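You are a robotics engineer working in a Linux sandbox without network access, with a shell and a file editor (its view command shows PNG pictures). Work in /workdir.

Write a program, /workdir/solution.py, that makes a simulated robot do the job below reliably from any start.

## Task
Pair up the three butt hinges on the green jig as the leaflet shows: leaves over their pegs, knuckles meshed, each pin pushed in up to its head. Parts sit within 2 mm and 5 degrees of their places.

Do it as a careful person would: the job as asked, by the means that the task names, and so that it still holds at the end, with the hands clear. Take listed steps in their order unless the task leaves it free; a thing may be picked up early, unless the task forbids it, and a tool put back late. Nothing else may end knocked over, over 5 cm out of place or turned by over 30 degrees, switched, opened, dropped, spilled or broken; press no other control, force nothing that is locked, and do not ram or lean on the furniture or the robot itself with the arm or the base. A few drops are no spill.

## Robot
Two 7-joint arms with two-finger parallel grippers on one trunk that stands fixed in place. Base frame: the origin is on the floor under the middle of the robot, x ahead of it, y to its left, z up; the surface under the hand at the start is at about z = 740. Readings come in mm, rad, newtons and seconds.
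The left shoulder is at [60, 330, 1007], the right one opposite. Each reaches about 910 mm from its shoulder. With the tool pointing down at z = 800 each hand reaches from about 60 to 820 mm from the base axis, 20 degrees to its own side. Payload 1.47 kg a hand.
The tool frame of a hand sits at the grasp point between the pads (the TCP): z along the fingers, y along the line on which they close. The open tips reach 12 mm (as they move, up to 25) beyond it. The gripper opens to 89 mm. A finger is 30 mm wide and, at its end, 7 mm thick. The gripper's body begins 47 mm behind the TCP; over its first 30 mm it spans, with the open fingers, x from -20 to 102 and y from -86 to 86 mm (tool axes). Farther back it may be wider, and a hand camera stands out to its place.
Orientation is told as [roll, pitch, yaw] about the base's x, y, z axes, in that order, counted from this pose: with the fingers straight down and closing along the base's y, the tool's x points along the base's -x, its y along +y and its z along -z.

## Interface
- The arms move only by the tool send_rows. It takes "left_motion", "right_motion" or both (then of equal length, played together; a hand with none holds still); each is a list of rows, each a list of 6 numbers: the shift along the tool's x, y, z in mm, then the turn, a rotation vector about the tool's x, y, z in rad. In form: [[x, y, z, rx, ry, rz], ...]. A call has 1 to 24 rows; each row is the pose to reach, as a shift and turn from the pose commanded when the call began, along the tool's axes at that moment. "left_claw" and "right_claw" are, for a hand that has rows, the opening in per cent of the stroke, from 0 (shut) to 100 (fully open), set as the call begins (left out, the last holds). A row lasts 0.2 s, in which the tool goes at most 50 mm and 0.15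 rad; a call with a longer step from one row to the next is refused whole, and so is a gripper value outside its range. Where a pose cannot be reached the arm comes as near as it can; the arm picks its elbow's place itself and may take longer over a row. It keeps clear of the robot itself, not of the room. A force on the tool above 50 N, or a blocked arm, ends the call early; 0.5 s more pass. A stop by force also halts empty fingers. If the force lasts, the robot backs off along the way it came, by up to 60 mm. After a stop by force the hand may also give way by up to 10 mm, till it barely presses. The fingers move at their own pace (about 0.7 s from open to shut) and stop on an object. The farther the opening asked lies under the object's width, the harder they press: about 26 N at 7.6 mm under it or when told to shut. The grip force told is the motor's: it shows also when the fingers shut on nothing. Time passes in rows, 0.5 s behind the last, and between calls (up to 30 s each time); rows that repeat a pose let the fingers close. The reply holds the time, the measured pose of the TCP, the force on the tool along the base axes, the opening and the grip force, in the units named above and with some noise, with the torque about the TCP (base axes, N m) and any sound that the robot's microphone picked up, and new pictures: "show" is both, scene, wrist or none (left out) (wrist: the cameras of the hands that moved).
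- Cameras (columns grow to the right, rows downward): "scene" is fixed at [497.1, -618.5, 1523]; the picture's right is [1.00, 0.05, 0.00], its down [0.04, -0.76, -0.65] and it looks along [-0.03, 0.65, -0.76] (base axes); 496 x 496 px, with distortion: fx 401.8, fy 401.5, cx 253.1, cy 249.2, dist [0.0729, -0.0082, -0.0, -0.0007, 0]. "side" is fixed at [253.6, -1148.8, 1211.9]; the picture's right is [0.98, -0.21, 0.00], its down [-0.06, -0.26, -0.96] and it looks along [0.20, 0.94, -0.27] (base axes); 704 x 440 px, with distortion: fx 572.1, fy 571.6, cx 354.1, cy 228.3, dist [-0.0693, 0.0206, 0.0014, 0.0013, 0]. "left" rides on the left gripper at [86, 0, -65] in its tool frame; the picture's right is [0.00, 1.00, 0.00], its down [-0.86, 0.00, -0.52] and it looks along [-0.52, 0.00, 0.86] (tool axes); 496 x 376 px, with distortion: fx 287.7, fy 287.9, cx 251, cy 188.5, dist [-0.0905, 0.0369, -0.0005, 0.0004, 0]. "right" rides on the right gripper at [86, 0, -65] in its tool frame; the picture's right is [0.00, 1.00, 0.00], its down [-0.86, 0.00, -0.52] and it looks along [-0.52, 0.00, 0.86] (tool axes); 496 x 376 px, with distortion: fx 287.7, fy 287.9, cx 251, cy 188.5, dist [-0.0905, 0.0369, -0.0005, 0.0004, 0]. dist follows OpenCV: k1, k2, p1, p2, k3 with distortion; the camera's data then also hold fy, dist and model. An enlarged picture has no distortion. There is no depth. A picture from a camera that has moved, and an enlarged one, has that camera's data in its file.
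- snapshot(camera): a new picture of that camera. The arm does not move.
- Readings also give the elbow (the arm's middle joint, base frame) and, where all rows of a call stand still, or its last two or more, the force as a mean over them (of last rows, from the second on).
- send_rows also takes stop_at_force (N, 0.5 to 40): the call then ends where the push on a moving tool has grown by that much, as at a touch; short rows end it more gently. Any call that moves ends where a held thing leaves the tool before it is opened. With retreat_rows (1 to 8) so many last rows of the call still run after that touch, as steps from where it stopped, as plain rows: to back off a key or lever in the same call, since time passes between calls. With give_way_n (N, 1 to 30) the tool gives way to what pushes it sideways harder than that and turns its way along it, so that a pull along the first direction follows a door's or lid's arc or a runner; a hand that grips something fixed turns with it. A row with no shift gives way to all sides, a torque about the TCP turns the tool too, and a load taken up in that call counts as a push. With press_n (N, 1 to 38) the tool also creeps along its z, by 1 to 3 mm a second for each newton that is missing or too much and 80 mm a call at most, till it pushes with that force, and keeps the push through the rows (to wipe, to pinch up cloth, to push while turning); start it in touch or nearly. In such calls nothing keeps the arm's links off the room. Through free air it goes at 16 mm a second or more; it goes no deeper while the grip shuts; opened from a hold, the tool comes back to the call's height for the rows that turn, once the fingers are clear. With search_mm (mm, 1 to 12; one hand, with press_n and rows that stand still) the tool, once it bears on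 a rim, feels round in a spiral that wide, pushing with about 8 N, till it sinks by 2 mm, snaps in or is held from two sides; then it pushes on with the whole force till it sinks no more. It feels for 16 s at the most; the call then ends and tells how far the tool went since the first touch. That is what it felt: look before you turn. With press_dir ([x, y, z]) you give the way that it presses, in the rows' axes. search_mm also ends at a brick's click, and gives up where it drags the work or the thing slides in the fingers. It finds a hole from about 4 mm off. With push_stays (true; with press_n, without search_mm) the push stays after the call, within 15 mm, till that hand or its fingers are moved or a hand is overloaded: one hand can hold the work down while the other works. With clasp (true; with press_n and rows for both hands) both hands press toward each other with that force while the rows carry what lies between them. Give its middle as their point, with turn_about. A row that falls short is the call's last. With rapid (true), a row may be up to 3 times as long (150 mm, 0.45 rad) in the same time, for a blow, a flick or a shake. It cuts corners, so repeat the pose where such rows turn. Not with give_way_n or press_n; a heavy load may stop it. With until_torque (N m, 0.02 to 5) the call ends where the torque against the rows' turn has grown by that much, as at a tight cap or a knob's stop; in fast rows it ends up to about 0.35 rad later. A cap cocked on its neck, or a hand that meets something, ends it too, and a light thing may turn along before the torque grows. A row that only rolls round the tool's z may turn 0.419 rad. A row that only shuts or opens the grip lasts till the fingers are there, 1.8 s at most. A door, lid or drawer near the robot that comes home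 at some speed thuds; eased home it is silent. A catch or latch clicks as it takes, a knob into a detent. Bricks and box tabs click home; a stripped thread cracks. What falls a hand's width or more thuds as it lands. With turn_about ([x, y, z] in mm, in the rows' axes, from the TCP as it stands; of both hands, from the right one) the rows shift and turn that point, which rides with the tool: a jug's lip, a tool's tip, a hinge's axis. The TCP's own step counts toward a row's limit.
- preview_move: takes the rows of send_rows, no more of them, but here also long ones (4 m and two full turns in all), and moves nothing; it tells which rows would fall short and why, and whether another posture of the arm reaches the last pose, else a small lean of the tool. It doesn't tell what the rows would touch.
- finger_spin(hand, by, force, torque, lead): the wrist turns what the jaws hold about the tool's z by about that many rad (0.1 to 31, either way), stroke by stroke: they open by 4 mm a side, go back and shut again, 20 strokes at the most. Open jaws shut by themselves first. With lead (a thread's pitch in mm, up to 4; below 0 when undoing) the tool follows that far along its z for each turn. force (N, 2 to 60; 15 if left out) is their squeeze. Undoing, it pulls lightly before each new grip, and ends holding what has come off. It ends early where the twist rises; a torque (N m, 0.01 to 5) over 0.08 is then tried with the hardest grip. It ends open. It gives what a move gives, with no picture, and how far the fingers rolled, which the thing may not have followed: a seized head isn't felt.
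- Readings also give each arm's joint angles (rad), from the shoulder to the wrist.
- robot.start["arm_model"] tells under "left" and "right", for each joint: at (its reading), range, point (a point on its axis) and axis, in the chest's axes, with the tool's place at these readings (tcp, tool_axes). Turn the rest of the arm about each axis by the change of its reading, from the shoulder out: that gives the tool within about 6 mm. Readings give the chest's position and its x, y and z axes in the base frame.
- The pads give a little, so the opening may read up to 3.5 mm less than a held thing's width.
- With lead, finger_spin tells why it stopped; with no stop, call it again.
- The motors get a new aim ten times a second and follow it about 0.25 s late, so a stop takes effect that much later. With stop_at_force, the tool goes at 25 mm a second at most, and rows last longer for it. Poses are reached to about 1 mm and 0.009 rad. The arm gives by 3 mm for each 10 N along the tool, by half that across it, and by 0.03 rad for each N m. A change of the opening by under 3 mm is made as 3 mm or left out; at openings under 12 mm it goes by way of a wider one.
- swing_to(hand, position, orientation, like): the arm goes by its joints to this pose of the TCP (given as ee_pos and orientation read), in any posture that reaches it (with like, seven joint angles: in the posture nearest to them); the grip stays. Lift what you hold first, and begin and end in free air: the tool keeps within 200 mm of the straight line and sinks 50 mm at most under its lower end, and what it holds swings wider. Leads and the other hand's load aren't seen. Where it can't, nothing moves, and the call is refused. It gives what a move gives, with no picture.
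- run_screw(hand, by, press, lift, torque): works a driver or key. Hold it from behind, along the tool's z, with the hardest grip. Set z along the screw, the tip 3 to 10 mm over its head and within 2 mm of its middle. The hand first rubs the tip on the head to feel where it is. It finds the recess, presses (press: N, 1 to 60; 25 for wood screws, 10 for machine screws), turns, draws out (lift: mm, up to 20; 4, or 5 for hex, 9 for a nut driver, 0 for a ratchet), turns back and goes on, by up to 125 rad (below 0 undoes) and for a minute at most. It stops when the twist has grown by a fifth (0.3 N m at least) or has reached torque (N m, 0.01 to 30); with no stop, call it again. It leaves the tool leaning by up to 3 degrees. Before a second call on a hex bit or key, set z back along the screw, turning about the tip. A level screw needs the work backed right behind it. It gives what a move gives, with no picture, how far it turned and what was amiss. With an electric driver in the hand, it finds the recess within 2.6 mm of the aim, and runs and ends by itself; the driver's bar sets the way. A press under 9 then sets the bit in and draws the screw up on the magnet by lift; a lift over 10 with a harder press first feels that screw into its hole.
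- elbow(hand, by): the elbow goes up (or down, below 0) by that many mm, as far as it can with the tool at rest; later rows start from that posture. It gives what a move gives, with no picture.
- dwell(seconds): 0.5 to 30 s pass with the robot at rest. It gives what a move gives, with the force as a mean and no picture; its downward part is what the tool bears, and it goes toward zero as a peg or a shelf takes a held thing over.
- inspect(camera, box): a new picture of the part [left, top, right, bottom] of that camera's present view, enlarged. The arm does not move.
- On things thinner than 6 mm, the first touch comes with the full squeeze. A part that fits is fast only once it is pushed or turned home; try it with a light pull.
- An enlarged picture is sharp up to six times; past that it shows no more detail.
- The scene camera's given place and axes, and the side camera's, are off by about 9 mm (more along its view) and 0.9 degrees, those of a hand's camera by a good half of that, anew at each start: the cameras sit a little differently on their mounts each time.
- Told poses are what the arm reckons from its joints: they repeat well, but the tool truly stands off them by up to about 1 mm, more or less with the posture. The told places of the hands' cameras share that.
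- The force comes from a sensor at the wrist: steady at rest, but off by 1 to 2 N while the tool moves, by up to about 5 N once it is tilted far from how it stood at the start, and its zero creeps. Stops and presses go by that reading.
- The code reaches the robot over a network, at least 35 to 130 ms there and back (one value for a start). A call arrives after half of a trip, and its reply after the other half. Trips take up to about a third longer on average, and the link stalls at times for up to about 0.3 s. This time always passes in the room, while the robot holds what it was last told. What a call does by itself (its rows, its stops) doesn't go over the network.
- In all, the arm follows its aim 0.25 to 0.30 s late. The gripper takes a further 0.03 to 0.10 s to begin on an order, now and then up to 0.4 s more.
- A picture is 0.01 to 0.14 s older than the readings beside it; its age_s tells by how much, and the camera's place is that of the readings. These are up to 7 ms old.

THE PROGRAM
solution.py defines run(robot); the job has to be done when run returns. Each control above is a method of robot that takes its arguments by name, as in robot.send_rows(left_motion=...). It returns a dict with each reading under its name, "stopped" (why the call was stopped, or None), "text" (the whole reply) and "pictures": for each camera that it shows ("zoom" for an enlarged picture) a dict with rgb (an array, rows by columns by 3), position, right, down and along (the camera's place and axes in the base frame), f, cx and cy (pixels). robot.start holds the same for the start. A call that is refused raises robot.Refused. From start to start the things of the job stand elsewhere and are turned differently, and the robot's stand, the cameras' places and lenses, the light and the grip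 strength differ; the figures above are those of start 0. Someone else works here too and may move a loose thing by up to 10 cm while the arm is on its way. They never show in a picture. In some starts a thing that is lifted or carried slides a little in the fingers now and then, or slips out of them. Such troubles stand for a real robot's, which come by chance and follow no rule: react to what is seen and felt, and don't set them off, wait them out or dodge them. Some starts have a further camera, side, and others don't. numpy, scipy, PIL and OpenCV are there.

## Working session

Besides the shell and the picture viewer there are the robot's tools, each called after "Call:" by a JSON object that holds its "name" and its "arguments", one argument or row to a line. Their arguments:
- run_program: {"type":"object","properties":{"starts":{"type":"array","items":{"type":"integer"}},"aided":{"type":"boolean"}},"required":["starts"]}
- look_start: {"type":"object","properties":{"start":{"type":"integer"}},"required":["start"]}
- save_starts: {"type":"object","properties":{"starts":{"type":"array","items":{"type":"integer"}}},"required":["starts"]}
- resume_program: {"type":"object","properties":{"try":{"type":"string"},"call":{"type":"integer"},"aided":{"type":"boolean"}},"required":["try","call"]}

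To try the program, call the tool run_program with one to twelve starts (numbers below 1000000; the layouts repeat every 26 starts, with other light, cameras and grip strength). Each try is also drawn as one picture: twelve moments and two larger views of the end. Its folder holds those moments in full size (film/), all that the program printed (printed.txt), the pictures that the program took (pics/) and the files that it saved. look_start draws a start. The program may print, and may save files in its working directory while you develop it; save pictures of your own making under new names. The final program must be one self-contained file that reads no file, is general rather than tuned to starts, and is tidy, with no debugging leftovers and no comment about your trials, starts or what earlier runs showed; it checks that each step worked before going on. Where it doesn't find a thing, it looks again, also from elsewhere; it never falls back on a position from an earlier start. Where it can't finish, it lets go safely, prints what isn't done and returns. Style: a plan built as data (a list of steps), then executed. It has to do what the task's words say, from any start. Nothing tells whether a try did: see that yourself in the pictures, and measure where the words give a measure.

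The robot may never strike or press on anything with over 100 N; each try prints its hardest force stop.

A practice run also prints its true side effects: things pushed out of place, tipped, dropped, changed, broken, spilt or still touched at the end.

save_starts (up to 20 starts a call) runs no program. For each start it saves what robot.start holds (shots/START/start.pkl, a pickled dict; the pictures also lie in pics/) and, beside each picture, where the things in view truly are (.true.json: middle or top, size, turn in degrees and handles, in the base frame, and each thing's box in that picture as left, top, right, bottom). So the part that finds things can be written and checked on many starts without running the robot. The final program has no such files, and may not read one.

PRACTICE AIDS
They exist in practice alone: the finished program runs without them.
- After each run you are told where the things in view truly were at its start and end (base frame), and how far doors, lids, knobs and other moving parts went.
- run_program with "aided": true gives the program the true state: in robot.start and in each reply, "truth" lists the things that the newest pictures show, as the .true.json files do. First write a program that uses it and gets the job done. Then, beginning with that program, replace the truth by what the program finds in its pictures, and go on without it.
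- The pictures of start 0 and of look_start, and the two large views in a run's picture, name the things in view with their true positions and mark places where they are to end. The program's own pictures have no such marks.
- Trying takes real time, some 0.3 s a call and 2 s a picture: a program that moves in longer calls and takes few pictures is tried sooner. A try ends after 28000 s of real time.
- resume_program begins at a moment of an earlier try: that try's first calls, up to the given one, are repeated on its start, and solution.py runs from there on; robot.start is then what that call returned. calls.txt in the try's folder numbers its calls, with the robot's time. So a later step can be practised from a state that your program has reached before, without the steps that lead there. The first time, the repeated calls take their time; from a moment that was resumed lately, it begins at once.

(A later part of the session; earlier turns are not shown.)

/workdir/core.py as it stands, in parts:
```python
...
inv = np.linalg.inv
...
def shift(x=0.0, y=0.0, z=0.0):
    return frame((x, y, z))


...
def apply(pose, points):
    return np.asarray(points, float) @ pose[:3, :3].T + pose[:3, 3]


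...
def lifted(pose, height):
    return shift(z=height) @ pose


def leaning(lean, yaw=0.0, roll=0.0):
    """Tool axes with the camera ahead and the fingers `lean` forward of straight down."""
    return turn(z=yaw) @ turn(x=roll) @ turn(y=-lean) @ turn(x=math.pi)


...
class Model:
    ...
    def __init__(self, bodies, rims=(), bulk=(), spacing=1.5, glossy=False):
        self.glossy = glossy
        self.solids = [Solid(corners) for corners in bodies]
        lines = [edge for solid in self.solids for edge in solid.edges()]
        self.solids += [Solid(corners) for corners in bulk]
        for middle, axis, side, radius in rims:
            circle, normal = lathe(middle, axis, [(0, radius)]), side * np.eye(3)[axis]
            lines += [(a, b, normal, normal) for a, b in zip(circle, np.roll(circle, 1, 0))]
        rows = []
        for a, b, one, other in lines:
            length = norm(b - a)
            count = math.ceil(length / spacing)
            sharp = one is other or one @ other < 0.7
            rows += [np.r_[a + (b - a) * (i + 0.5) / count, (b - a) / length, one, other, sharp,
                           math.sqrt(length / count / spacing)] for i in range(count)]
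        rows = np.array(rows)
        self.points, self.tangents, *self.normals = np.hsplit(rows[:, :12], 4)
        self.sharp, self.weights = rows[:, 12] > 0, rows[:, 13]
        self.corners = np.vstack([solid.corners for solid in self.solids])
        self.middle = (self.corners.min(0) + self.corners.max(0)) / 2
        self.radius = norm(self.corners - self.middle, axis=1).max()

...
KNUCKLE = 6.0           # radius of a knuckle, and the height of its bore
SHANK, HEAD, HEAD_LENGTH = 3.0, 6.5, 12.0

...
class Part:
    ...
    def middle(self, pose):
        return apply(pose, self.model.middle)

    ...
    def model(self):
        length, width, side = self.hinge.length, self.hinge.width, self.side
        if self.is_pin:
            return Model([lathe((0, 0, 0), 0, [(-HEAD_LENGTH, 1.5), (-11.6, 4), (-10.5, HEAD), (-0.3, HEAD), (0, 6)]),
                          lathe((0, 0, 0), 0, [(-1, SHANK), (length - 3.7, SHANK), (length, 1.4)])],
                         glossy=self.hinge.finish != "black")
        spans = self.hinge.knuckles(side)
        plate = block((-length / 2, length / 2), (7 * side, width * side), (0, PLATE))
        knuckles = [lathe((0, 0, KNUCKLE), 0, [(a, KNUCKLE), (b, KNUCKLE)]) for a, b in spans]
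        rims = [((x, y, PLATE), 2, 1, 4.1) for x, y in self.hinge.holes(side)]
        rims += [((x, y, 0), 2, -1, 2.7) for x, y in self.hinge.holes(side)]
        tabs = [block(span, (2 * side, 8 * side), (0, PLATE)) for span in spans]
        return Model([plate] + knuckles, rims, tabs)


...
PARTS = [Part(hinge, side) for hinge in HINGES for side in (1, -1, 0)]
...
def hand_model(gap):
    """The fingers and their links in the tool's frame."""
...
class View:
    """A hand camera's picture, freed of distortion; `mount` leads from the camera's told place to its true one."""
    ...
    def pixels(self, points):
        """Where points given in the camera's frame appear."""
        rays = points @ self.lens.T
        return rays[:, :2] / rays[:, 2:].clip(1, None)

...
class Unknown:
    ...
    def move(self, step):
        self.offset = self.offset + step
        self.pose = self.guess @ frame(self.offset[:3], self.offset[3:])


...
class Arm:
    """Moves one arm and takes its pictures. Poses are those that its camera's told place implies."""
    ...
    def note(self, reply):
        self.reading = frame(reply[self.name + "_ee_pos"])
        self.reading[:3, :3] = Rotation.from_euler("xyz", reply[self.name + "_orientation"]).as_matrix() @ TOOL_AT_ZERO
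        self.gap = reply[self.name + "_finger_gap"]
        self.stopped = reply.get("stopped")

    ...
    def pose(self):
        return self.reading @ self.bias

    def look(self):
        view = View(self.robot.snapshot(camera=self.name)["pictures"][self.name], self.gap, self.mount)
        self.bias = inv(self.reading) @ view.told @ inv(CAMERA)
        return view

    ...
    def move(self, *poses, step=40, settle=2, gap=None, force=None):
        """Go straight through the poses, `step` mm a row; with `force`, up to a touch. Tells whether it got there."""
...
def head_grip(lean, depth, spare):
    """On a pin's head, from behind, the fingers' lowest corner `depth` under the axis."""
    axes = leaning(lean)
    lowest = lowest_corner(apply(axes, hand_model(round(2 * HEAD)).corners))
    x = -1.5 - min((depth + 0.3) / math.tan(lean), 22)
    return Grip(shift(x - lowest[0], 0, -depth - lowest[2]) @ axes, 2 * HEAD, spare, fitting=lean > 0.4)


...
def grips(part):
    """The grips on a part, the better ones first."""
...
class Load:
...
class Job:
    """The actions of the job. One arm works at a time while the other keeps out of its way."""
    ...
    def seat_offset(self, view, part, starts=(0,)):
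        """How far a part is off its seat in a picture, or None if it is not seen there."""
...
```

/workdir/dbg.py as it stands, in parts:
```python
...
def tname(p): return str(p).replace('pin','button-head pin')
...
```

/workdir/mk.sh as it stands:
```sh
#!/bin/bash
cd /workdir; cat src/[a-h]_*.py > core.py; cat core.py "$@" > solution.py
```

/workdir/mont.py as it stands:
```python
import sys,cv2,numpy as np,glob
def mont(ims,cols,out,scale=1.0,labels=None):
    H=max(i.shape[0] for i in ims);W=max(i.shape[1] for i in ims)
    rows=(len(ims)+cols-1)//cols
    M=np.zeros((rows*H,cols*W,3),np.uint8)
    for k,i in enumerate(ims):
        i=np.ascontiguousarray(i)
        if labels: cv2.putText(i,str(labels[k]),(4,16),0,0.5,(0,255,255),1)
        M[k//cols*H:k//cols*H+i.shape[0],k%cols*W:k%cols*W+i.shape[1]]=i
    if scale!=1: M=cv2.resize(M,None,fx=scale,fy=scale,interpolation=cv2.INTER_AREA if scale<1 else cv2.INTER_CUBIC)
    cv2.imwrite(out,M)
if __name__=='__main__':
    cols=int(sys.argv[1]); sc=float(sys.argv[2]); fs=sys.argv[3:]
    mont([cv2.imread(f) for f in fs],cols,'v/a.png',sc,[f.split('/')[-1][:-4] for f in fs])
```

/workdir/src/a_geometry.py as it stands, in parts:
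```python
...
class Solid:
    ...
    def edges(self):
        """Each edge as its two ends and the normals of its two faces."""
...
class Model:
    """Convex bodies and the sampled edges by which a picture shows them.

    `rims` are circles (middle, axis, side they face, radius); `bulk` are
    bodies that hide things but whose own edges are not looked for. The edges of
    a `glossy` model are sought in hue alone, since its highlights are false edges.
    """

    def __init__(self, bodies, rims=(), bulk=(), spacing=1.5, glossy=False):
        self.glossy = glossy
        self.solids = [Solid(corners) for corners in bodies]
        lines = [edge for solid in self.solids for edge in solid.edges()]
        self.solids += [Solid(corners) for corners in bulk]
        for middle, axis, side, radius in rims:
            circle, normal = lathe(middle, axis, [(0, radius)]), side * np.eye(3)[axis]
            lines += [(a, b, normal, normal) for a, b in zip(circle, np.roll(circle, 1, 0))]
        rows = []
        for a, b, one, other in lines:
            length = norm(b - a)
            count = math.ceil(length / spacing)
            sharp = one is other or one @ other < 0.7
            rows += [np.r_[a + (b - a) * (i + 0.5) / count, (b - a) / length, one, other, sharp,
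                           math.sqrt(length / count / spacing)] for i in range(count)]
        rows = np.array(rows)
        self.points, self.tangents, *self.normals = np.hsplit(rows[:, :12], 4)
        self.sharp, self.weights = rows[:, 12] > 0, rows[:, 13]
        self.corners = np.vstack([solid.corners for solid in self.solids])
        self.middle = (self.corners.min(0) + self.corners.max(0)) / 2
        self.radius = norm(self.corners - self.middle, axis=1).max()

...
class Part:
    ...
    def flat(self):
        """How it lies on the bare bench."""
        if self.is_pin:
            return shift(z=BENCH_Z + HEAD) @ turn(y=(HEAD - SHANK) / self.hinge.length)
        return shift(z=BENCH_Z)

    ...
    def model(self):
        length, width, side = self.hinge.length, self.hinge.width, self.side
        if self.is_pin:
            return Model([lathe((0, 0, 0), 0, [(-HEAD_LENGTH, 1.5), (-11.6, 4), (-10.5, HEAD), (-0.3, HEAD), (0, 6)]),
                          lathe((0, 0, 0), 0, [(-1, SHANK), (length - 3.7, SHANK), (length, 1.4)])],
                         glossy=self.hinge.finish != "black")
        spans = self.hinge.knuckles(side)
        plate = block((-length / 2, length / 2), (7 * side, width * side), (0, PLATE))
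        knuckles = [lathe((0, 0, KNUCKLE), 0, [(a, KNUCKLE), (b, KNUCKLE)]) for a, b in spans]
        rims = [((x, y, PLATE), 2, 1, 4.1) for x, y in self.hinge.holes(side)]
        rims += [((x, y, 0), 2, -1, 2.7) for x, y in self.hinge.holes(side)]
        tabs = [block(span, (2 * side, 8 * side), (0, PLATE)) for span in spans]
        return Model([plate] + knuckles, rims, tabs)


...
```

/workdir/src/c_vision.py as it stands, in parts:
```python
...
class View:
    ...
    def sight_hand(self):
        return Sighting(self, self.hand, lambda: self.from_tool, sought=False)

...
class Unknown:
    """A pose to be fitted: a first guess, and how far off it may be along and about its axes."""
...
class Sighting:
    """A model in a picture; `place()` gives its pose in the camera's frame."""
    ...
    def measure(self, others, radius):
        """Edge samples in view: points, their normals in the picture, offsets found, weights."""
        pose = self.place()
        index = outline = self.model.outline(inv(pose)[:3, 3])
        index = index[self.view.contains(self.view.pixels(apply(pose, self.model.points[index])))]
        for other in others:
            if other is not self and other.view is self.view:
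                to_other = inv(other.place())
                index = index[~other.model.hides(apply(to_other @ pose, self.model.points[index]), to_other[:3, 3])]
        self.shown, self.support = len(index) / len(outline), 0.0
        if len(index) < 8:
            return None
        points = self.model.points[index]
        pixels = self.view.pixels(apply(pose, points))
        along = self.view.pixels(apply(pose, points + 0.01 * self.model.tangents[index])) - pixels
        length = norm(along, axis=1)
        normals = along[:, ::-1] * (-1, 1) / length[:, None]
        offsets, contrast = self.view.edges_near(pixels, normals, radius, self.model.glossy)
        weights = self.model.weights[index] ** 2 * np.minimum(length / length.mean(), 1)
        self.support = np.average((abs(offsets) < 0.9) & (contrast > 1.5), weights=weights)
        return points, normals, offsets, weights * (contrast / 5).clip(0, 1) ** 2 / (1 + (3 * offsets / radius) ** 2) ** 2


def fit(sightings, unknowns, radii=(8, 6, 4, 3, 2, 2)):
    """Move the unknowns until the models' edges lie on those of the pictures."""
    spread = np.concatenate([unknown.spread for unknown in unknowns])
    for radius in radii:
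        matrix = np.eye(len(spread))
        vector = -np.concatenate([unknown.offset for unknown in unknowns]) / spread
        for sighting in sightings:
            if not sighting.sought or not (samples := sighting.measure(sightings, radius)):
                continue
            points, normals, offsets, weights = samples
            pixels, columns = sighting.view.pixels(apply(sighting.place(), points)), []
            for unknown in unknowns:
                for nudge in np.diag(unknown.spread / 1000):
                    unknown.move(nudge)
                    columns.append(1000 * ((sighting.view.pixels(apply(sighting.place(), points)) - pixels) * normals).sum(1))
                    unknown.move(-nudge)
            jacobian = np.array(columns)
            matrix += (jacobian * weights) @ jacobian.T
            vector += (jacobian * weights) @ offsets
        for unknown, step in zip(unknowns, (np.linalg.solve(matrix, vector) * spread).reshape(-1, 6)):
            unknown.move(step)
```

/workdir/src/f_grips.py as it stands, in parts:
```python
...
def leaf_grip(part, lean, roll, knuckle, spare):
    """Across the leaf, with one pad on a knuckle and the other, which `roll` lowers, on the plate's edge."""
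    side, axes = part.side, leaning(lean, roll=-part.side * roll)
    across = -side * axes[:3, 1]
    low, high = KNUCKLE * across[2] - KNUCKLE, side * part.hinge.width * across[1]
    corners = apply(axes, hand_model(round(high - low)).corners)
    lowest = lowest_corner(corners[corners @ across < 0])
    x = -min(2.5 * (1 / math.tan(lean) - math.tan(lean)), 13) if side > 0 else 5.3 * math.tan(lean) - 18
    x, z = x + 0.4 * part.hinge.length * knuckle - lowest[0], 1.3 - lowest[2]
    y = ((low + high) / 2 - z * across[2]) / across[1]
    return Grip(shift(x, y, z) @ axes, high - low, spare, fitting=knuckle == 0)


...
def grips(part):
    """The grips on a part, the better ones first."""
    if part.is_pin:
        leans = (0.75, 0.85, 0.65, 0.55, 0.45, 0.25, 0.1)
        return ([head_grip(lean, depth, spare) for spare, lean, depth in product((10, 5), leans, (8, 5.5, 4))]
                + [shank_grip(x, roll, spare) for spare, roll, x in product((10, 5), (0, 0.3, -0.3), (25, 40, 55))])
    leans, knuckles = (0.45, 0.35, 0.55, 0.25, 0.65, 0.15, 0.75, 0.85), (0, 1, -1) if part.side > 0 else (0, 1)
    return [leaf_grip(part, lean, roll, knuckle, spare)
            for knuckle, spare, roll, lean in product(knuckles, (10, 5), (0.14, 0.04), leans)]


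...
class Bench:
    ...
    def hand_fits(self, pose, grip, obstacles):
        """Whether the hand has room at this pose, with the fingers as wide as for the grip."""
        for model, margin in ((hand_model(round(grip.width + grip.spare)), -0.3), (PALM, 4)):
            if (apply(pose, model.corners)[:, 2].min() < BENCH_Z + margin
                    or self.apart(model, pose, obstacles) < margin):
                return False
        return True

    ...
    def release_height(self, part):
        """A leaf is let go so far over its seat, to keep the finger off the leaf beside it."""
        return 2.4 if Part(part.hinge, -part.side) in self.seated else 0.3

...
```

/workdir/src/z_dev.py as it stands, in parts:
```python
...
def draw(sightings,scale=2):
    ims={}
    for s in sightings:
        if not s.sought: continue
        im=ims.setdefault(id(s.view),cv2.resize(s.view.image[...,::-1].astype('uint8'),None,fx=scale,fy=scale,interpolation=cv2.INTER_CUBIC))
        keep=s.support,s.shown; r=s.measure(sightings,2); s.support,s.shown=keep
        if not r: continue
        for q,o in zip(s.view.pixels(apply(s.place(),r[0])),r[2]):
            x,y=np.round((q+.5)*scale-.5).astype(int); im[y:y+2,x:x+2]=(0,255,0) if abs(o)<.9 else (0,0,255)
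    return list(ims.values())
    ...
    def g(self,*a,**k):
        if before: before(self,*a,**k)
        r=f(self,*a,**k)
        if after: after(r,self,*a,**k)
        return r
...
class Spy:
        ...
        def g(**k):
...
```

View /workdir/v/a.png

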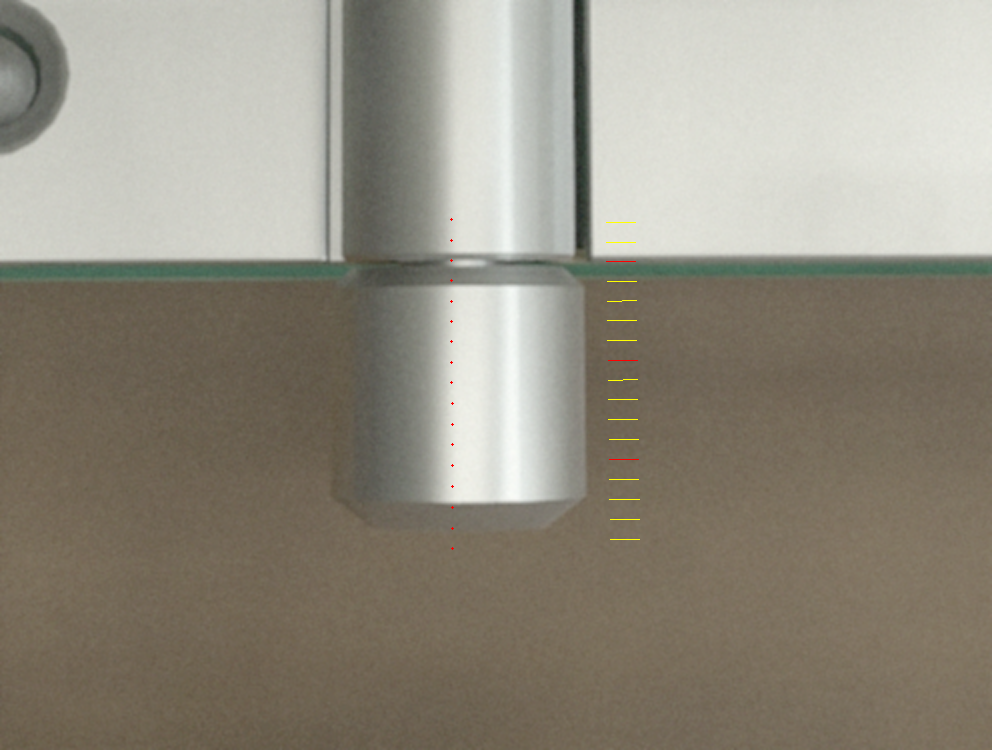

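```bash
cd /workdir && python3 - <<'E'
p='src/a_geometry.py'; s=open(p).read()
s=s.replace("SHANK, HEAD, HEAD_LENGTH = 3.0, 6.5, 12.0","SHANK, HEAD = 3.0, 6.5   # radii of a pin")
s=s.replace('''[(-HEAD_LENGTH, 1.5), (-11.6, 4), (-10.5, HEAD), (-0.3, HEAD), (0, 6)]''','''[(-13, 4.5), (-11.6, HEAD), (-1, HEAD), (0, 5.5)]''')
s=s.replace('''[(-1, SHANK), (length - 3.7, SHANK), (length, 1.4)]''','''[(-1, SHANK), (length - 4.7, SHANK), (length - 1, 1.4)]''')
s=s.replace("sharp = one is other or one @ other < 0.7","sharp = one is other or (one @ other < 0.7 and not glossy)")
open(p,'w').write(s)
p='src/f_grips.py'; s=open(p).read()
s=s.replace("x = -1.5 - min((depth","x = -2.5 - min((depth")
open(p,'w').write(s)
E
./mk.sh
cat > off.py <<'E'
import pickle,glob,time
from core import *
import core
from dbg import draw,tname
from mont import mont
np.set_printoptions(precision=2,suppress=True,linewidth=200)
class R: start=pickle.load(open('shots/0/start.pkl','rb'))
def fmt(v): return 'None' if v is None else '['+' '.join(f'{x:.1f}' for x in v[:3])+'|'+' '.join(f'{1000*x:.0f}' for x in v[3:])+']'
def load(run): return pickle.load(open(f'runs/{run}/pics.pkl','rb'))
def state(p):
    job=Job(R); a=job.arm=job.arms[p['side']]
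    a.mount,a.wood,a.jig,a.gap=p['mount'],p['wood'],p['jig'],p['gap']; a.reading=p['pose']
    job.bench.seated={PARTS[i] for i in p['seated']}; job.bench.lies={PARTS[i]:l for i,l in p['lies'].items()}
    view=View(p['pic'],p['gap'],p['mount']); a.look=lambda:view
    if p['load']: part=PARTS[p['load'][0]]; job.load=Load(part,grips(part)[0],p['load'][1])
    return job,view
def truth(p,part):
    return next((t for t in p['truth'] or [] if t['name']==tname(part)),None)
FITS=[]
_fit=core.fit
def fit(s,u,*a,**k):
    r=_fit(s,u,*a,**k); FITS.append((s,u)); return r
core.fit=fit
E
cat > t1.py <<'E'
from off import *
for run in ('014_start3','014_start4','014_start5','014_start8'):
    for p in load(run):
        if p['who']!='look_at_station': continue
        job,view=state(p)
        for part in PARTS[2::3]:
            q=view.pixels(apply(inv(view.camera)@p['jig']@part.seat,[(0,0,0)]))[0]
            if abs(q[0]-248)>40: continue
            t=truth(p,part); d=np.array(t['centre'])-part.middle(p['jig']@part.seat) if t else None
            o=job.seat_offset(view,part); s=FITS[-1][0][-1]
            print(run,p['call'],part,'true',None if d is None else d.round(0),fmt(FITS[-1][1][0].offset),f'{s.support:.2f} {s.shown:.2f}')
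E
python3 t1.py | awk '{print}' | cut -c5- | head -70
```

```text
start3 46 steel pin true [  44. -344.  -14.] [-1.6 -0.0 0.0|-0 0 -0] 0.05 1.00
start3 70 steel pin true [  44. -344.  -15.] [-0.3 0.0 0.0|0 0 0] 0.07 0.52
start3 99 steel pin true [-0.  0. -1.] [0.5 -0.2 -0.0|-0 -0 0] 0.65 0.18
start3 125 brass pin true [  50. -297.  -15.] [-0.7 0.9 0.0|0 -0 2] 0.26 1.00
start3 149 brass pin true [  50. -297.  -15.] [0.9 -1.1 -0.0|-0 0 -4] 0.36 0.48
start3 174 brass pin true [-0.  1. -0.] [0.1 -0.1 -0.0|-0 -0 -0] 0.93 0.24
start3 198 black pin true [  55. -249.  -14.] [-0.1 -1.1 0.0|-0 -0 -2] 0.26 1.00
start3 222 black pin true [  55. -250.  -15.] [-0.4 -0.9 -0.0|-0 0 -3] 0.47 0.61
start3 245 black pin true [-0.  1. -0.] [-0.1 -0.0 -0.0|-0 0 0] 0.92 0.35
start3 247 steel pin true [-1.  1. -0.] [0.4 -0.1 -0.0|-0 -0 0] 0.72 0.18
start3 249 brass pin true [-1.  1. -1.] [-0.0 -0.0 -0.0|-0 -0 -0] 0.95 0.26
start3 251 brass pin true [-1.  1. -0.] [-0.0 -0.0 -0.1|-0 0 0] 1.00 0.25
start3 262 brass pin true [-0.  1.  0.] [0.3 0.0 -0.0|-0 -0 -0] 1.00 0.21
start3 264 brass pin true [-0.  1. -0.] [0.3 -0.0 -0.0|-0 -0 -0] 0.97 0.21
start4 46 steel pin true [ -35. -321.  -14.] [-0.9 0.1 -0.0|0 0 0] 0.12 1.00
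start4 70 steel pin true [ -36. -321.  -15.] [-0.4 -0.9 -0.0|-0 0 -3] 0.24 0.52
start4 178 steel pin true [-0.  0. -1.] [0.4 0.3 -0.0|0 -0 -0] 0.66 0.19
start4 180 steel pin true [-0.  0. -0.] [0.3 0.0 -0.0|0 -0 -0] 0.42 0.19
start4 233 steel pin true [-1.  0. -0.] [0.3 0.1 0.0|0 -0 -0] 0.38 0.19
start4 290 steel pin true [-1.  0.  0.] [0.2 0.1 -0.0|0 -0 -0] 0.48 0.19
start4 343 steel pin true [-1.  0.  0.] [0.2 0.2 -0.0|0 -0 -0] 0.56 0.19
start4 354 steel pin true [-1.  0.  0.] [0.5 0.2 -0.0|0 -0 -0] 0.66 0.19
start4 356 steel pin true [-1.  0. -0.] [0.5 0.1 -0.0|0 -0 -0] 0.45 0.19
start5 48 steel pin true [  -4. -313.  -14.] [-0.7 0.1 0.0|0 -0 0] 0.12 1.00
start5 72 steel pin true [  -3. -314.  -16.] [-1.4 0.0 0.0|0 -0 -0] 0.10 0.53
start5 133 steel pin true [-0.  0. -2.] [0.1 0.1 -0.0|-0 0 -0] 0.62 0.18
start5 135 steel pin true [-1. -0. -1.] [0.1 0.1 -0.0|0 -0 -0] 0.50 0.25
start5 185 steel pin true [-1. -0. -1.] [0.0 0.2 -0.0|0 0 -0] 0.50 0.25
start5 239 steel pin true [-1.  1. -0.] [-0.1 0.2 -0.0|0 -0 -0] 0.45 0.25
start5 293 steel pin true [-1.  1. -0.] [0.0 0.2 -0.0|0 -0 -0] 0.47 0.25
start5 347 steel pin true [-1.  1. -0.] [-0.0 0.2 -0.0|0 -0 -0] 0.42 0.25
start8 46 steel pin true [  27. -303.  -15.] [-1.2 0.0 0.0|0 0 0] 0.05 1.00
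start8 70 steel pin true [  27. -303.  -15.] [-1.0 0.0 -0.0|0 -0 0] 0.10 0.52
start8 93 steel pin true [-0.  1. -0.] [-0.0 -0.1 -0.0|-0 -0 0] 0.59 0.25
start8 95 steel pin true [-1.  1.  0.] [-0.1 -0.2 0.0|-0 -0 0] 0.52 0.25
start8 135 steel pin true [-1.  1. -0.] [-0.0 -0.2 0.0|-0 0 0] 0.48 0.25
start8 183 steel pin true [-0.  1.  0.] [-0.0 -0.1 0.0|-0 0 0] 0.40 0.25
start8 227 steel pin true [-0.  1.  0.] [0.0 -0.2 0.0|-0 0 0] 0.50 0.25
start8 267 steel pin true [-1.  1. -0.] [0.0 -0.2 0.0|-0 0 0] 0.50 0.25
start8 303 steel pin true [-0.  1.  0.] [-0.0 -0.2 0.0|-0 0 0] 0.51 0.25
start8 347 steel pin true [-1.  1. -0.] [-0.0 -0.2 0.0|-0 -0 0] 0.44 0.25
```

```bash
cd /workdir && for s in 4 5; do echo START $s; sed -n '/== push the steel/,$p' runs/014_start$s/dev.txt | grep -v "recognise\|seat_offset\|measure_load" | cut -c1-190 | head -42; done
```

```text
START 4
== push the steel pin in up to its head call 70 t 110.8
  RECOG c74 steel pin q 0.75 (632 -304 765 h26 p0 r-0) truth-est [0.8 0.4 0.1] yaw 0 tilt 11
  GRIP right True #0 lean 0.75 roll 0.00 spare 10 room 806
   f65 grasp [0.6 0.4 -0.2|-0 -0 -4]  sup 0.62/1.0
   c78 grasp r [ 617.5 -310.2  783.9] err [-0.1 -0.3 -0.3|8 -3 1] F [0.2, -0.3, -0.3] gap 23.2  
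   c79 gap 12.8 F [0.0, -0.3, -0.2] 
  HELD c83 [-1.0 0.2 -1.9|-1 26 -9] sups 65 65 61 58 57 59 66 59 65 truth-est [0.5 0.3 2.7] yaw 1 tilt 13 
  HELD c85 [5.2 -0.3 -1.0|3 -23 6] sups 67 62 67 62 60 62 71 65 65 truth-est [-4.6  0.8  3.3] yaw 1 tilt 13 SLID
  HELD c87 [-4.6 -0.0 -1.7|4 81 1] sups 71 65 65 73 68 79 70 69 74 truth-est [0.3 0.2 8.6] yaw 0 tilt 12 SLID
  HELD c89 [0.2 0.2 -1.0|-6 -164 -5] sups 71 77 69 60 62 59 70 66 62 truth-est [-0.3  0.3  2. ] yaw 2 tilt 14 SLID
  HELD c91 [-0.4 -0.2 -1.2|4 -13 4] sups 71 55 70 67 62 67 68 60 73 truth-est [0.6 0.6 3.3] yaw -1 tilt 13 
   c92 enter_pin r [551.1  38.4 806.5] err [-8.2 0.9 0.0|-1 -0 -4] F [-0.6, -0.7, -0.3] gap 12.8 stopped in row 14 (right hand): the force on the tool changed by as much as was asked; the SH
  HELD c95 [-1.0 0.1 -3.1|-8 -37 -5] sups 65 72 66 65 66 65 70 68 65 truth-est [1.8 0.  4.8] yaw -1 tilt 14 SLID
  HELD c97 [-0.3 -0.1 -0.8|5 -30 2] sups 75 77 72 67 72 67 68 56 70 truth-est [1.8 1.  4. ] yaw -1 tilt 14 
  HELD c99 [-0.3 0.0 -0.9|-1 -17 0] sups 76 65 70 68 74 69 72 61 72 truth-est [2.9 0.3 4.1] yaw -2 tilt 15 
   c100 enter_pin r [552.8  38.9 812.7] err [-10.3 0.8 0.1|-5 5 -6] F [-0.9, -0.7, -0.5] gap 12.8 stopped in row 12 (right hand): the force on the tool changed by as much as was asked; the S
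  HELD c103 [-0.3 0.1 -0.8|-1 -10 -7] sups 77 76 73 68 61 69 77 72 75 truth-est [2.9 1.  4.6] yaw -2 tilt 15 
  HELD c105 [-0.0 0.0 -0.4|-8 -14 0] sups 79 72 76 71 77 70 77 62 76 truth-est [2.6 0.4 4.6] yaw -2 tilt 16 
   c106 enter_pin r [554.   36.4 813.7] err [-10.4 0.3 -0.2|-2 -6 -5] F [-1.2, -0.9, -0.6] gap 12.8 stopped in row 12 (right hand): the force on the tool changed by as much as was asked; the
  HELD c109 [-0.4 0.0 -0.8|-2 1 0] sups 79 79 75 70 70 71 76 72 75 truth-est [3.  0.5 5.2] yaw -2 tilt 16 
  HELD c111 [-0.1 -0.0 0.1|1 -20 2] sups 77 77 77 71 77 71 78 62 78 truth-est [3.8 0.6 4.4] yaw -2 tilt 16 
   c112 enter_pin r [554.9  37.5 815.3] err [-10.5 0.7 -0.1|-6 1 1] F [-1.0, -1.0, -0.4] gap 12.8 stopped in row 12 (right hand): the force on the tool changed by as much as was asked; the S
  HELD c115 [-0.2 0.0 -0.7|-3 19 -0] sups 78 63 75 71 67 71 71 68 72 truth-est [4.2 0.7 5.6] yaw -2 tilt 18 
  HELD c117 [0.1 -0.0 0.0|-2 -16 1] sups 76 75 77 70 78 69 78 67 75 truth-est [4.  0.5 4.9] yaw -2 tilt 17 
   c118 enter_pin r [554.5  37.4 814.5] err [-11.0 0.5 -0.3|4 0 -4] F [-1.5, -0.7, 0.1] gap 12.8 stopped in row 11 (right hand): the force on the tool changed by as much as was asked; the SH
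SETBACK c119 push the steel pin in up to its head : Setback it does not enter the knuckle
== push the steel pin in up to its head call 119 t 179.5
  PUTDOWN steel pin
   c121 put_down r [514.4 -61.1 781.9] err [-0.4 -0.1 -0.1|1 3 1] F [-0.4, -0.5, 0.2] gap 12.8  
   c122 gap 23.5 F [-0.2, -0.5, 0.1] 
  RECOG c128 steel pin q 0.93 (524 -61 747 h1 p-2 r-0) truth-est [ 0.1  0.9 -0.5] yaw -1 tilt 12
  GRIP right True #1 lean 0.75 roll 0.00 spare 10 room 550
   f209 grasp [0.5 0.6 -0.7|-0 2 -5]  sup 0.69/1.0
   c132 grasp r [512.  -60.7 769.4] err [-0.2 -0.5 0.6|4 1 -3] F [-0.2, -0.4, 0.6] gap 23.2  
   c133 gap 12.8 F [0.0, -1.1, 0.0] 
  HELD c137 [-0.6 -0.1 -1.0|-4 18 0] sups 62 59 60 53 52 52 58 56 61 truth-est [-0.1  0.4  1.6] yaw 0 tilt 10 
  HELD c139 [0.7 -0.1 -1.2|4 -49 3] sups 64 66 67 56 50 62 64 53 63 truth-est [-0.4 -0.   1.1] yaw 1 tilt 10 SLID
  HELD c141 [-0.3 -0.3 -1.1|1 85 4] sups 67 56 75 62 52 66 66 48 73 truth-est [0.6 0.3 6.2] yaw -0 tilt 10 SLID
  HELD c143 [0.3 -0.1 0.6|4 98 1] sups 66 66 69 56 54 59 68 67 64 truth-est [-0.7  0.5  9.7] yaw 1 tilt 11 SLID
  HELD c145 [-0.2 0.0 -0.2|-2 52 -0] sups 61 63 64 56 51 59 55 61 55 truth-est [-1.3  0.4 11.8] yaw 2 tilt 14 SLID
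SETBACK c146 push the steel pin in up to its head : Setback it does not line up
== push the steel pin in up to its head call 146 t 214.4
START 5
== push the steel pin in up to its head call 72 t 110.0
  RECOG c76 steel pin q 0.92 (710 -177 766 h0 p0 r-0) truth-est [-0.4  0.5 -1.5] yaw -0 tilt 11
  GRIP right True #0 lean 0.75 roll 0.00 spare 10 room 744
   f69 grasp [0.4 0.2 -0.3|-0 -0 -5]  sup 0.67/1.0
   c80 grasp r [ 694.5 -176.5  785.9] err [-0.4 -0.1 0.2|1 5 -1] F [-1.5, -0.8, 0.4] gap 22.9  
   c81 gap 12.8 F [-1.6, -0.8, 0.2] 
  HELD c85 [-0.0 -0.1 -2.8|1 24 -8] sups 75 75 74 68 68 69 67 63 70 truth-est [-0.4  0.1  2. ] yaw 1 tilt 12 
  HELD c87 [-0.1 0.0 -1.4|1 -61 0] sups 78 81 78 66 71 67 70 68 65 truth-est [-0.7 -0.4  0.4] yaw 1 tilt 12 SLID
  HELD c89 [-0.2 -0.1 -1.6|6 87 1] sups 74 73 77 63 64 65 68 63 67 truth-est [0.9 0.1 5.9] yaw -1 tilt 12 SLID
  HELD c91 [-0.1 0.0 -1.8|-1 -137 1] sups 80 84 78 70 72 70 69 72 66 truth-est [ 0.3 -0.4  2.3] yaw 1 tilt 12 SLID
  HELD c93 [-0.3 -0.0 -1.6|5 -23 1] sups 81 80 79 67 70 70 67 60 70 truth-est [0.8 0.1 2.2] yaw -1 tilt 13 
SETBACK c94 push the steel pin in up to its head : Setback it does not line up
== push the steel pin in up to its head call 94 t 136.6
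  PUTDOWN steel pin
   c96 put_down r [569.2 140.5 776.9] err [0.5 0.2 0.6|2 -1 5] F [-1.4, -1.0, 1.2] gap 12.8  
   c97 gap 23.6 F [-1.2, -0.7, 0.5] 
  RECOG c103 steel pin q 0.89 (582 140 747 h0 p-2 r0) truth-est [-0.7 -0.1 -1. ] yaw -0 tilt 12
  GRIP right True #0 lean 0.75 roll 0.00 spare 10 room 451
   f123 grasp [-0.3 0.1 0.1|-0 -2 -2]  sup 0.69/1.0
   c107 grasp r [566.9 140.3 771.3] err [0.7 0.2 3.7|-0 -7 -2] F [-1.4, -1.1, 1.2] gap 23.2 stopped in row 10 (right hand): the force on the tool changed by as much as was asked; the SHORT
SETBACK c107 push the steel pin in up to its head : Setback the fingers met something
== push the steel pin in up to its head call 107 t 154.9
  RECOG c112 steel pin q 0.91 (582 140 748 h0 p-2 r0) truth-est [-0.7 -0.2 -1.3] yaw -0 tilt 12
  GRIP right True #0 lean 0.75 roll 0.00 spare 10 room 451
   f127 grasp [-0.3 0.2 -0.1|0 -1 -1]  sup 0.58/1.0
   c116 grasp r [567.  140.1 771. ] err [0.8 -0.2 3.2|-2 6 3] F [-2.2, -1.1, 4.0] gap 22.3  
   c117 gap 12.8 F [-2.3, -1.2, 4.7] 
  HELD c121 [-0.5 -0.3 -2.5|7 29 -11] sups 78 77 75 67 66 65 69 66 68 truth-est [-0.8  0.3  2.6] yaw 0 tilt 12 
  HELD c123 [-0.0 -0.1 -0.8|-3 -67 4] sups 81 82 73 65 69 63 70 67 65 truth-est [ 0.1 -0.2  0.8] yaw 0 tilt 12 SLID
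  HELD c125 [-0.2 -0.0 -1.2|2 -16 1] sups 81 72 78 64 65 64 68 60 69 truth-est [0.2 0.2 1. ] yaw 0 tilt 12 
   c126 enter_pin r [609.  139.2 808.5] err [0.1 0.2 0.3|-2 2 -1] F [-1.6, -1.0, 0.4] gap 12.8  
   c127 push_home r [693.3 138.9 809. ] err [0.4 0.3 -0.5|-1 -0 -3] F [-1.9, -0.7, -1.0] gap 12.8  
   c128 push_home r [700.3 138.7 809.8] err [-2.6 0.1 0.1|2 -7 2] F [-7.2, -2.3, -0.4] gap 12.8  
   c129 gap 23.6 F [-1.4, -0.5, 0.3] 
  SEAT c133 steel three-knuckle leaf [-0.2 0.1 0.7|4 13 5] truth-est [-0.8 -0.  -0.9] yaw 0 tilt 0
  SEAT c133 steel two-knuckle leaf [0.1 -0.1 -0.5|-8 3 -2] truth-est [-0.5 -0.2 -1.3] yaw 0 tilt 0
  SEAT c133 steel pin [-1.3 0.1 -0.0|0 -0 -0] truth-est [-1.6 -0.2 -1.2] yaw 0 tilt 11
SETBACK c133 push the steel pin in up to its head : Setback the steel pin is not in its place
== push the steel pin in up to its head call 133 t 191.3
  SEAT c135 steel pin False truth-est [-1.5 -0.  -1.5] yaw 0 tilt 11
  RECOG c139 steel pin q 0.00 False 
  RECOG c147 steel pin q 0.00 False 
```

```bash
cd /workdir && cat > src/x1.py <<'E'

def run(robot):
    arm=Arm(robot,'right',-1); arm.look()
    arm.move(lifted(arm.pose,30))
    for lean,roll,gap in ((0,0,13),(0.15,0,13),(0.45,0,13),(0.75,0,13),(0.75,0,23),(0.45,0,44),(0.45,0,54),(0.45,.14,44),(0.15,0,44),(0,0,44)):
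        axes=leaning(lean,roll=roll)
        low=apply(axes,hand_model(gap).corners)[:,2].min()
        p=shift(540,-150,740-low)@axes
        arm.move(lifted(p,25),lifted(p,6),gap=gap,step=15)
        f0=robot.dwell(seconds=.5)['right_force'][2]
        out=[]
        for k in range(6):
            arm.move(lifted(arm.pose,-1.5),step=1,settle=3)
            r=robot.dwell(seconds=.5); arm.note(r)
            low=apply(arm.pose,hand_model(round(arm.gap*4)/4).corners)[:,2].min()
            out.append(f"{low-740:.1f}:{r['right_force'][2]-f0:.1f}")
            if r['right_force'][2]-f0>6: break
        print(lean,roll,gap,arm.gap,' '.join(out[-4:]))
        arm.move(lifted(arm.pose,25))
E
./mk.sh src/x1.py; python3 - <<'E'
import pickle,numpy as np
for s in range(13):
    st=pickle.load(open(f'/workdir/shots/{s}/start.pkl','rb')); p=st['pictures']['scene']
    print(s,np.round(p['position']),np.round(p['along'],2),p['f'],p['rgb'].shape, list(st['pictures']))
E
```

```text
0 [ 497. -618. 1523.] [-0.03  0.65 -0.76] 401.8 (496, 496, 3) ['scene', 'right', 'left', 'side']
1 [  739. -1060.  2166.] [-0.08  0.61 -0.79] 662.7 (496, 496, 3) ['scene', 'right', 'left', 'side']
2 [ 291. -771. 1436.] [ 0.24  0.73 -0.64] 511.7 (496, 496, 3) ['scene', 'right', 'left', 'side']
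3 [ -45. -976. 1867.] [ 0.35  0.66 -0.67] 662.7 (496, 496, 3) ['scene', 'right', 'left', 'side']
4 [ 957.  188. 1614.] [-0.43 -0.33 -0.84] 452.6 (496, 496, 3) ['scene', 'right', 'left', 'side']
5 [ 244. -713. 1671.] [ 0.4   0.59 -0.7 ] 662.0 (496, 496, 3) ['scene', 'right', 'left', 'side']
6 [ 336. -570. 1623.] [ 0.28  0.51 -0.81] 456.2 (496, 496, 3) ['scene', 'right', 'left', 'side']
7 [ 428. -678. 1357.] [ 0.18  0.81 -0.56] 548.0 (496, 496, 3) ['scene', 'right', 'left', 'side']
8 [ 305. -909. 1540.] [ 0.29  0.73 -0.62] 658.9 (496, 496, 3) ['scene', 'right', 'left', 'side']
9 [ 440. -487. 1637.] [ 0.16  0.53 -0.83] 549.6 (496, 496, 3) ['scene', 'right', 'left', 'side']
10 [ 856.  363. 1567.] [-0.4  -0.48 -0.78] 461.5 (496, 496, 3) ['scene', 'right', 'left', 'side']
11 [ 843.  316. 1643.] [-0.4  -0.32 -0.86] 438.9 (496, 496, 3) ['scene', 'right', 'left', 'side']
12 [ 394. -384. 1644.] [ 0.17  0.51 -0.84] 568.3 (496, 496, 3) ['scene', 'right', 'left', 'side']
```

Call:
{"name": "resume_program", "arguments": {
  "try": "014_start8",
  "call": 92
}}

```text
start 8: the program ran to its end; ended at 346 s after 144 calls; force stops 0; side effects: none; picture: runs/016_start8/film.png
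truly, at the start (base frame, mm): steel three-knuckle leaf middle [697.0, 195.0, 768.0], turned 90.0 degrees; steel two-knuckle leaf middle [577.0, -351.0, 768.0], turned -75.0 degrees; steel button-head pin middle [734.0, -266.0, 765.0], turned -83.0 degrees; brass three-knuckle leaf middle [696.0, 339.0, 768.0], turned 90.0 degrees; brass two-knuckle leaf middle [596.0, -421.0, 768.0], turned -75.0 degrees; brass button-head pin middle [734.0, -317.0, 765.0], turned -83.0 degrees; black three-knuckle leaf middle [696.0, 267.0, 768.0], turned 90.0 degrees; black two-knuckle leaf middle [558.0, -282.0, 768.0], turned -75.0 degrees; black button-head pin middle [735.0, -367.0, 765.0], turned -83.0 degrees; grooved roller middle [564.0, -675.0, 748.0], turned -90.0 degrees; grooved roller middle [579.0, -600.0, 748.0], turned -90.0 degrees; grooved roller middle [569.0, -750.0, 748.0], turned -90.0 degrees; parts board middle [696.0, 267.0, 751.0], turned -90.0 degrees; grooved roller middle [649.0, -645.0, 748.0], turned -90.0 degrees; grooved roller middle [654.0, -725.0, 748.0], turned -90.0 degrees
truly, at the end (base frame, mm): steel three-knuckle leaf middle [714.0, 54.0, 780.0], turned 90.0 degrees; steel two-knuckle leaf middle [714.0, 22.0, 780.0], turned -90.0 degrees; steel button-head pin middle [707.0, 38.0, 780.0], turned -90.0 degrees; brass three-knuckle leaf middle [696.0, 339.0, 768.0], turned 90.0 degrees; brass two-knuckle leaf middle [596.0, -421.0, 768.0], turned -75.0 degrees; brass button-head pin middle [734.0, -317.0, 765.0], turned -82.0 degrees; black three-knuckle leaf middle [696.0, 267.0, 768.0], turned 90.0 degrees; black two-knuckle leaf middle [558.0, -282.0, 768.0], turned -75.0 degrees; black button-head pin middle [735.0, -367.0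, 765.0], turned -82.0 degrees; parts board middle [577.0, -351.0, 751.0], turned -75.0 degrees; pin cradle middle [732.0, -317.0, 752.0], turned -82.0 degrees; leaflet middle [935.0, -104.0, 873.0], turned -93.0 degrees; parts board middle [696.0, 267.0, 751.0], turned -90.0 degrees
0 0 13 13.0 1.6:0.0 0.7:2.4 0.7:4.2 0.6:7.6
0.15 0 13 13.0 0.9:0.1 0.9:2.7 0.9:4.6 0.8:8.4
0.45 0 13 13.3 2.5:0.4 1.2:2.6 1.2:4.8 1.1:8.7
0.75 0 13 13.3 2.2:0.3 1.3:2.7 1.3:4.8 1.3:9.0
0.75 0 23 23.0 2.5:0.3 1.4:0.3 1.3:2.8 1.3:7.5
0.45 0 44 44.3 3.4:-0.2 1.6:-0.1 1.5:2.4 1.5:6.6
0.45 0 54 54.4 1.7:-0.1 1.5:2.5 1.6:5.0 1.5:8.3
0.45 0.14 44 44.3 1.5:0.0 1.3:2.6 1.1:5.1 0.6:6.6
0.15 0 44 44.3 2.7:0.1 1.4:0.1 0.8:2.6 0.8:6.7
0 0 44 44.3 2.0:-0.2 0.7:2.2 0.6:4.2 0.5:6.3
```

```bash
cd /workdir && python3 - <<'E'
p='src/a_geometry.py'; s=open(p).read()
s=s.replace('''    a `glossy` model are sought in hue alone, since its highlights are false edges.
    """

    def __init__(self, bodies, rims=(), bulk=(), spacing=1.5, glossy=False):''','''    a `glossy` model are sought in hue alone, since its highlights are false edges.
    A `slim` one is placed by its axis and its ends, since its width tells little.
    """

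    def __init__(self, bodies, rims=(), bulk=(), spacing=1.5, glossy=False, slim=False):''')
s=s.replace('''        self.corners = np.vstack([solid.corners for solid in self.solids])
        self.middle''','''        self.anchors = self.points * (1, 0, 0) if slim else self.points
        self.corners = np.vstack([solid.corners for solid in self.solids])
        self.middle''')
s=s.replace('''glossy=self.hinge.finish != "black")''','''glossy=self.hinge.finish != "black", slim=True)''')
open(p,'w').write(s)
p='src/c_vision.py'; s=open(p).read()
s=s.replace('''        return points, normals, offsets, weights * (contrast / 5).clip(0, 1) ** 2 / (1 + (3 * offsets / radius) ** 2) ** 2''','''        weights = weights * (contrast / 5).clip(0, 1) ** 2 / (1 + (3 * offsets / radius) ** 2) ** 2
        return index, normals, offsets, weights''')
s=s.replace('"""Edge samples in view: points, their normals','"""Edge samples in view: indices, their normals')
s=s.replace('''            points, normals, offsets, weights = samples
''','''            index, normals, offsets, weights = samples
            points = sighting.model.anchors[index]
''')
open(p,'w').write(s)
for p in ('src/z_dev.py','dbg.py'):
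    s=open(p).read(); s=s.replace("s.place(),r[0])","s.place(),s.model.points[r[0]])"); open(p,'w').write(s)
p='src/f_grips.py'; s=open(p).read()
s=s.replace("1.3 - lowest[2]","2.8 - 10 * roll - lowest[2]")
s=s.replace("leans, (8, 5.5, 4))","leans, (8, 4.7))")
s=s.replace("grip.spare)), -0.3)","grip.spare)), 0.6)")
s=s.replace("return 2.4 if Part","return 3.0 if Part")
open(p,'w').write(s)
E
./mk.sh
cat > t2.py <<'E'
from off import *
for part in PARTS[::3]+PARTS[2:3]:
    print(part,[round(apply(part.flat@g.pose,hand_model(round(g.width+g.spare)).corners)[:,2].min()-740,1) for g in [grips(part)[i] for i in ((8,9,11,13,15,24,25) if part.side else (0,1,15,28))]])
# held pins, single view
for run in ('014_start3','014_start4','014_start5','014_start8'):
    prev=None
    for p in load(run):
        if p['who']!='measure_load': prev=None; continue
        job,view=state(p); part=job.load.part
        if not part.is_pin: continue
        if prev is None: base=job.load.pose@shift(1)
        prev=1
        t=truth(p,part); out=[]
        for sp in (((1,1,.5),(.01,.008,.02)),((3,1,2),(.01,.08,.02))):
            hold=Unknown(base,*sp); seen=Sighting(view,part.model,lambda:view.from_tool@hold.pose)
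            fit([seen,view.sight_hand()],[hold]); out.append(f'{fmt(hold.offset)} {seen.support:.2f}')
        print(run[4:],p['call'],part,*out,(np.array(t['centre'])-part.middle(p['pose']@base)).round(1))
E
python3 t2.py | head -40
```

```text
steel three-knuckle leaf [np.float64(1.4), np.float64(1.5), np.float64(1.5), np.float64(1.5), np.float64(1.1), np.float64(0.8), np.float64(0.8)]
brass three-knuckle leaf [np.float64(1.4), np.float64(1.4), np.float64(1.5), np.float64(1.5), np.float64(1.1), np.float64(0.8), np.float64(0.9)]
black three-knuckle leaf [np.float64(1.4), np.float64(1.4), np.float64(1.5), np.float64(1.5), np.float64(1.1), np.float64(0.9), np.float64(0.9)]
steel pin [np.float64(-1.1), np.float64(2.1), np.float64(2.0), np.float64(0.9)]
start3 83 steel pin [0.9 -0.2 -0.0|-0 -0 -6] 0.76 [1.0 -0.1 -0.2|0 1 -7] 0.77 [-0.5  0.5 -0. ]
start3 85 steel pin [1.0 -0.1 0.1|-0 -2 -8] 0.85 [1.1 -0.0 -0.1|0 -5 -8] 0.86 [ 0.5 -0.1  0.5]
start3 87 steel pin [1.0 -0.2 -0.1|0 1 -6] 0.85 [1.0 -0.1 -0.3|-0 -0 -7] 0.87 [ 0.1 -0.1  0.5]
start3 89 steel pin [1.0 -0.1 0.1|-0 -2 -7] 0.87 [1.0 -0.1 -0.2|0 -7 -7] 0.88 [-0.5 -0.1  0.2]
start3 91 steel pin [1.0 -0.1 0.1|-0 -2 -7] 0.87 [1.0 -0.1 -0.2|0 -6 -7] 0.87 [0.  0.4 0.3]
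start3 162 brass pin [0.3 -0.2 -0.1|0 -1 14] 0.89 [0.2 -0.2 -1.2|-0 -13 14] 0.88 [-0.5  1.7  0.5]
start3 164 brass pin [0.3 -0.4 -0.0|0 -1 18] 0.93 [0.2 -0.3 -1.3|-0 -20 17] 0.93 [ 0.9 -0.  -1.3]
start3 166 brass pin [0.3 -0.4 -0.1|0 -1 18] 0.93 [0.2 -0.3 -1.2|-0 -18 17] 0.94 [-0.8  0.8 -0.2]
start3 235 black pin [0.1 0.7 -0.1|0 1 -11] 0.94 [-0.0 0.7 -1.4|0 -18 -12] 0.97 [ 0.6 -0.1 -0.8]
start3 237 black pin [0.1 0.7 -0.2|0 1 -10] 0.95 [-0.2 0.7 -0.6|0 -65 -12] 0.88 [-0.3  1.4 -0.6]
start4 83 steel pin [-0.2 0.1 -0.1|0 0 -9] 0.68 [-0.4 0.1 -1.0|0 -13 -8] 0.67 [-1.   0.8 -0.1]
start4 85 steel pin [-0.1 0.1 0.0|-0 -2 -6] 0.64 [-0.2 -0.0 -0.7|0 -33 -4] 0.68 [ 0.6 -0.   0.3]
start4 87 steel pin [0.8 -0.2 -0.1|0 1 -3] 0.76 [0.8 -0.2 -0.2|0 0 -2] 0.77 [-0.5 -0.3  0.1]
start4 89 steel pin [0.9 0.1 0.0|-0 -2 -8] 0.71 [0.9 0.1 -0.2|0 -5 -7] 0.74 [-0.8  0.3 -0.7]
start4 91 steel pin [0.6 0.0 0.0|-0 -2 -5] 0.62 [0.5 -0.0 -0.2|0 -7 -4] 0.66 [0.  0.4 0.7]
start4 95 steel pin [-0.1 0.2 -0.0|0 0 -11] 0.66 [-0.2 0.1 -0.3|0 -16 -11] 0.65 [-0.2 -0.3  0.5]
start4 97 steel pin [-0.0 0.0 0.2|-0 -5 -8] 0.59 [-0.1 -0.1 -0.2|0 -20 -6] 0.61 [-0.7  0.6  0.4]
start4 99 steel pin [-0.0 -0.0 0.2|-0 -4 -6] 0.56 [-0.2 -0.1 -0.3|0 -28 -4] 0.58 [-0.  -0.4  0.2]
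start4 103 steel pin [0.1 0.0 0.0|-0 -1 -13] 0.63 [-0.1 0.1 0.4|0 -31 -13] 0.58 [-0.4  0.6  0.3]
start4 105 steel pin [-0.3 0.1 0.1|-0 -2 -12] 0.59 [-0.3 -0.1 -0.3|0 -30 -10] 0.61 [-0.4 -0.1  0.5]
start4 109 steel pin [-0.2 -0.0 -0.0|-0 -0 -12] 0.64 [-0.3 -0.0 -0.1|0 -40 -12] 0.60 [-0.8  0.7  0.5]
start4 111 steel pin [-0.3 -0.0 0.0|-0 -1 -10] 0.60 [-0.4 -0.1 -0.4|0 -37 -9] 0.63 [ 0.5 -0.6  1. ]
start4 115 steel pin [-0.2 0.0 0.0|-0 -1 -11] 0.62 [-0.3 -0.0 0.1|0 -33 -10] 0.59 [-0.2  0.7  0.8]
start4 117 steel pin [-0.4 0.0 0.0|-0 -1 -9] 0.60 [-0.5 -0.1 -0.7|0 -41 -8] 0.64 [ 0.1 -0.1 -0.1]
start4 137 steel pin [-0.1 -0.1 -0.0|0 -0 1] 0.63 [-0.2 -0.1 -0.6|-0 -9 1] 0.63 [-0.9  0.7 -0.1]
start4 139 steel pin [0.9 -0.2 0.1|0 -3 3] 0.65 [1.0 -0.2 -0.1|-0 -8 4] 0.64 [-0.3 -0.5  0. ]
start4 141 steel pin [0.8 -0.2 0.0|0 -1 3] 0.65 [0.9 -0.2 -0.1|-0 -4 4] 0.65 [ 0.2 -0.1  0.6]
start4 143 steel pin [0.9 -0.1 0.0|0 -2 2] 0.66 [1.0 -0.2 0.1|-0 -9 3] 0.65 [-0.4  0.5  0.2]
start4 145 steel pin [0.8 -0.1 -0.0|0 -0 -1] 0.66 [0.9 -0.1 -0.1|-0 -8 0] 0.69 [-0.2  0.4  0. ]
start4 164 steel pin [0.3 0.2 -0.0|0 -0 4] 0.63 [0.2 0.2 -0.7|-0 -14 3] 0.66 [0.2 1.6 0.4]
start4 166 steel pin [1.0 0.2 -0.0|0 -1 5] 0.71 [1.1 0.3 -0.3|-0 -9 5] 0.74 [-0.1  0.5 -0.8]
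start4 168 steel pin [1.0 0.2 -0.1|0 -0 5] 0.73 [1.0 0.2 -0.4|-0 -3 5] 0.77 [-0.5  1.  -0.9]
start4 170 steel pin [0.9 0.2 0.0|0 -2 5] 0.75 [1.0 0.3 -0.2|-0 -6 4] 0.79 [0.6 1.5 0. ]
start5 85 steel pin [1.0 0.0 -0.1|0 0 -9] 0.73 [1.1 -0.0 -0.3|-0 9 -9] 0.75 [-0.7 -0.1 -2.8]
start5 87 steel pin [0.8 0.0 0.0|-0 -1 -8] 0.77 [0.9 -0.0 -0.1|0 -7 -7] 0.82 [-0.4 -1.  -1.3]
start5 89 steel pin [1.0 0.0 -0.2|0 3 -8] 0.70 [1.1 0.0 -0.3|-0 5 -8] 0.71 [-0.3 -0.4 -2.1]
```

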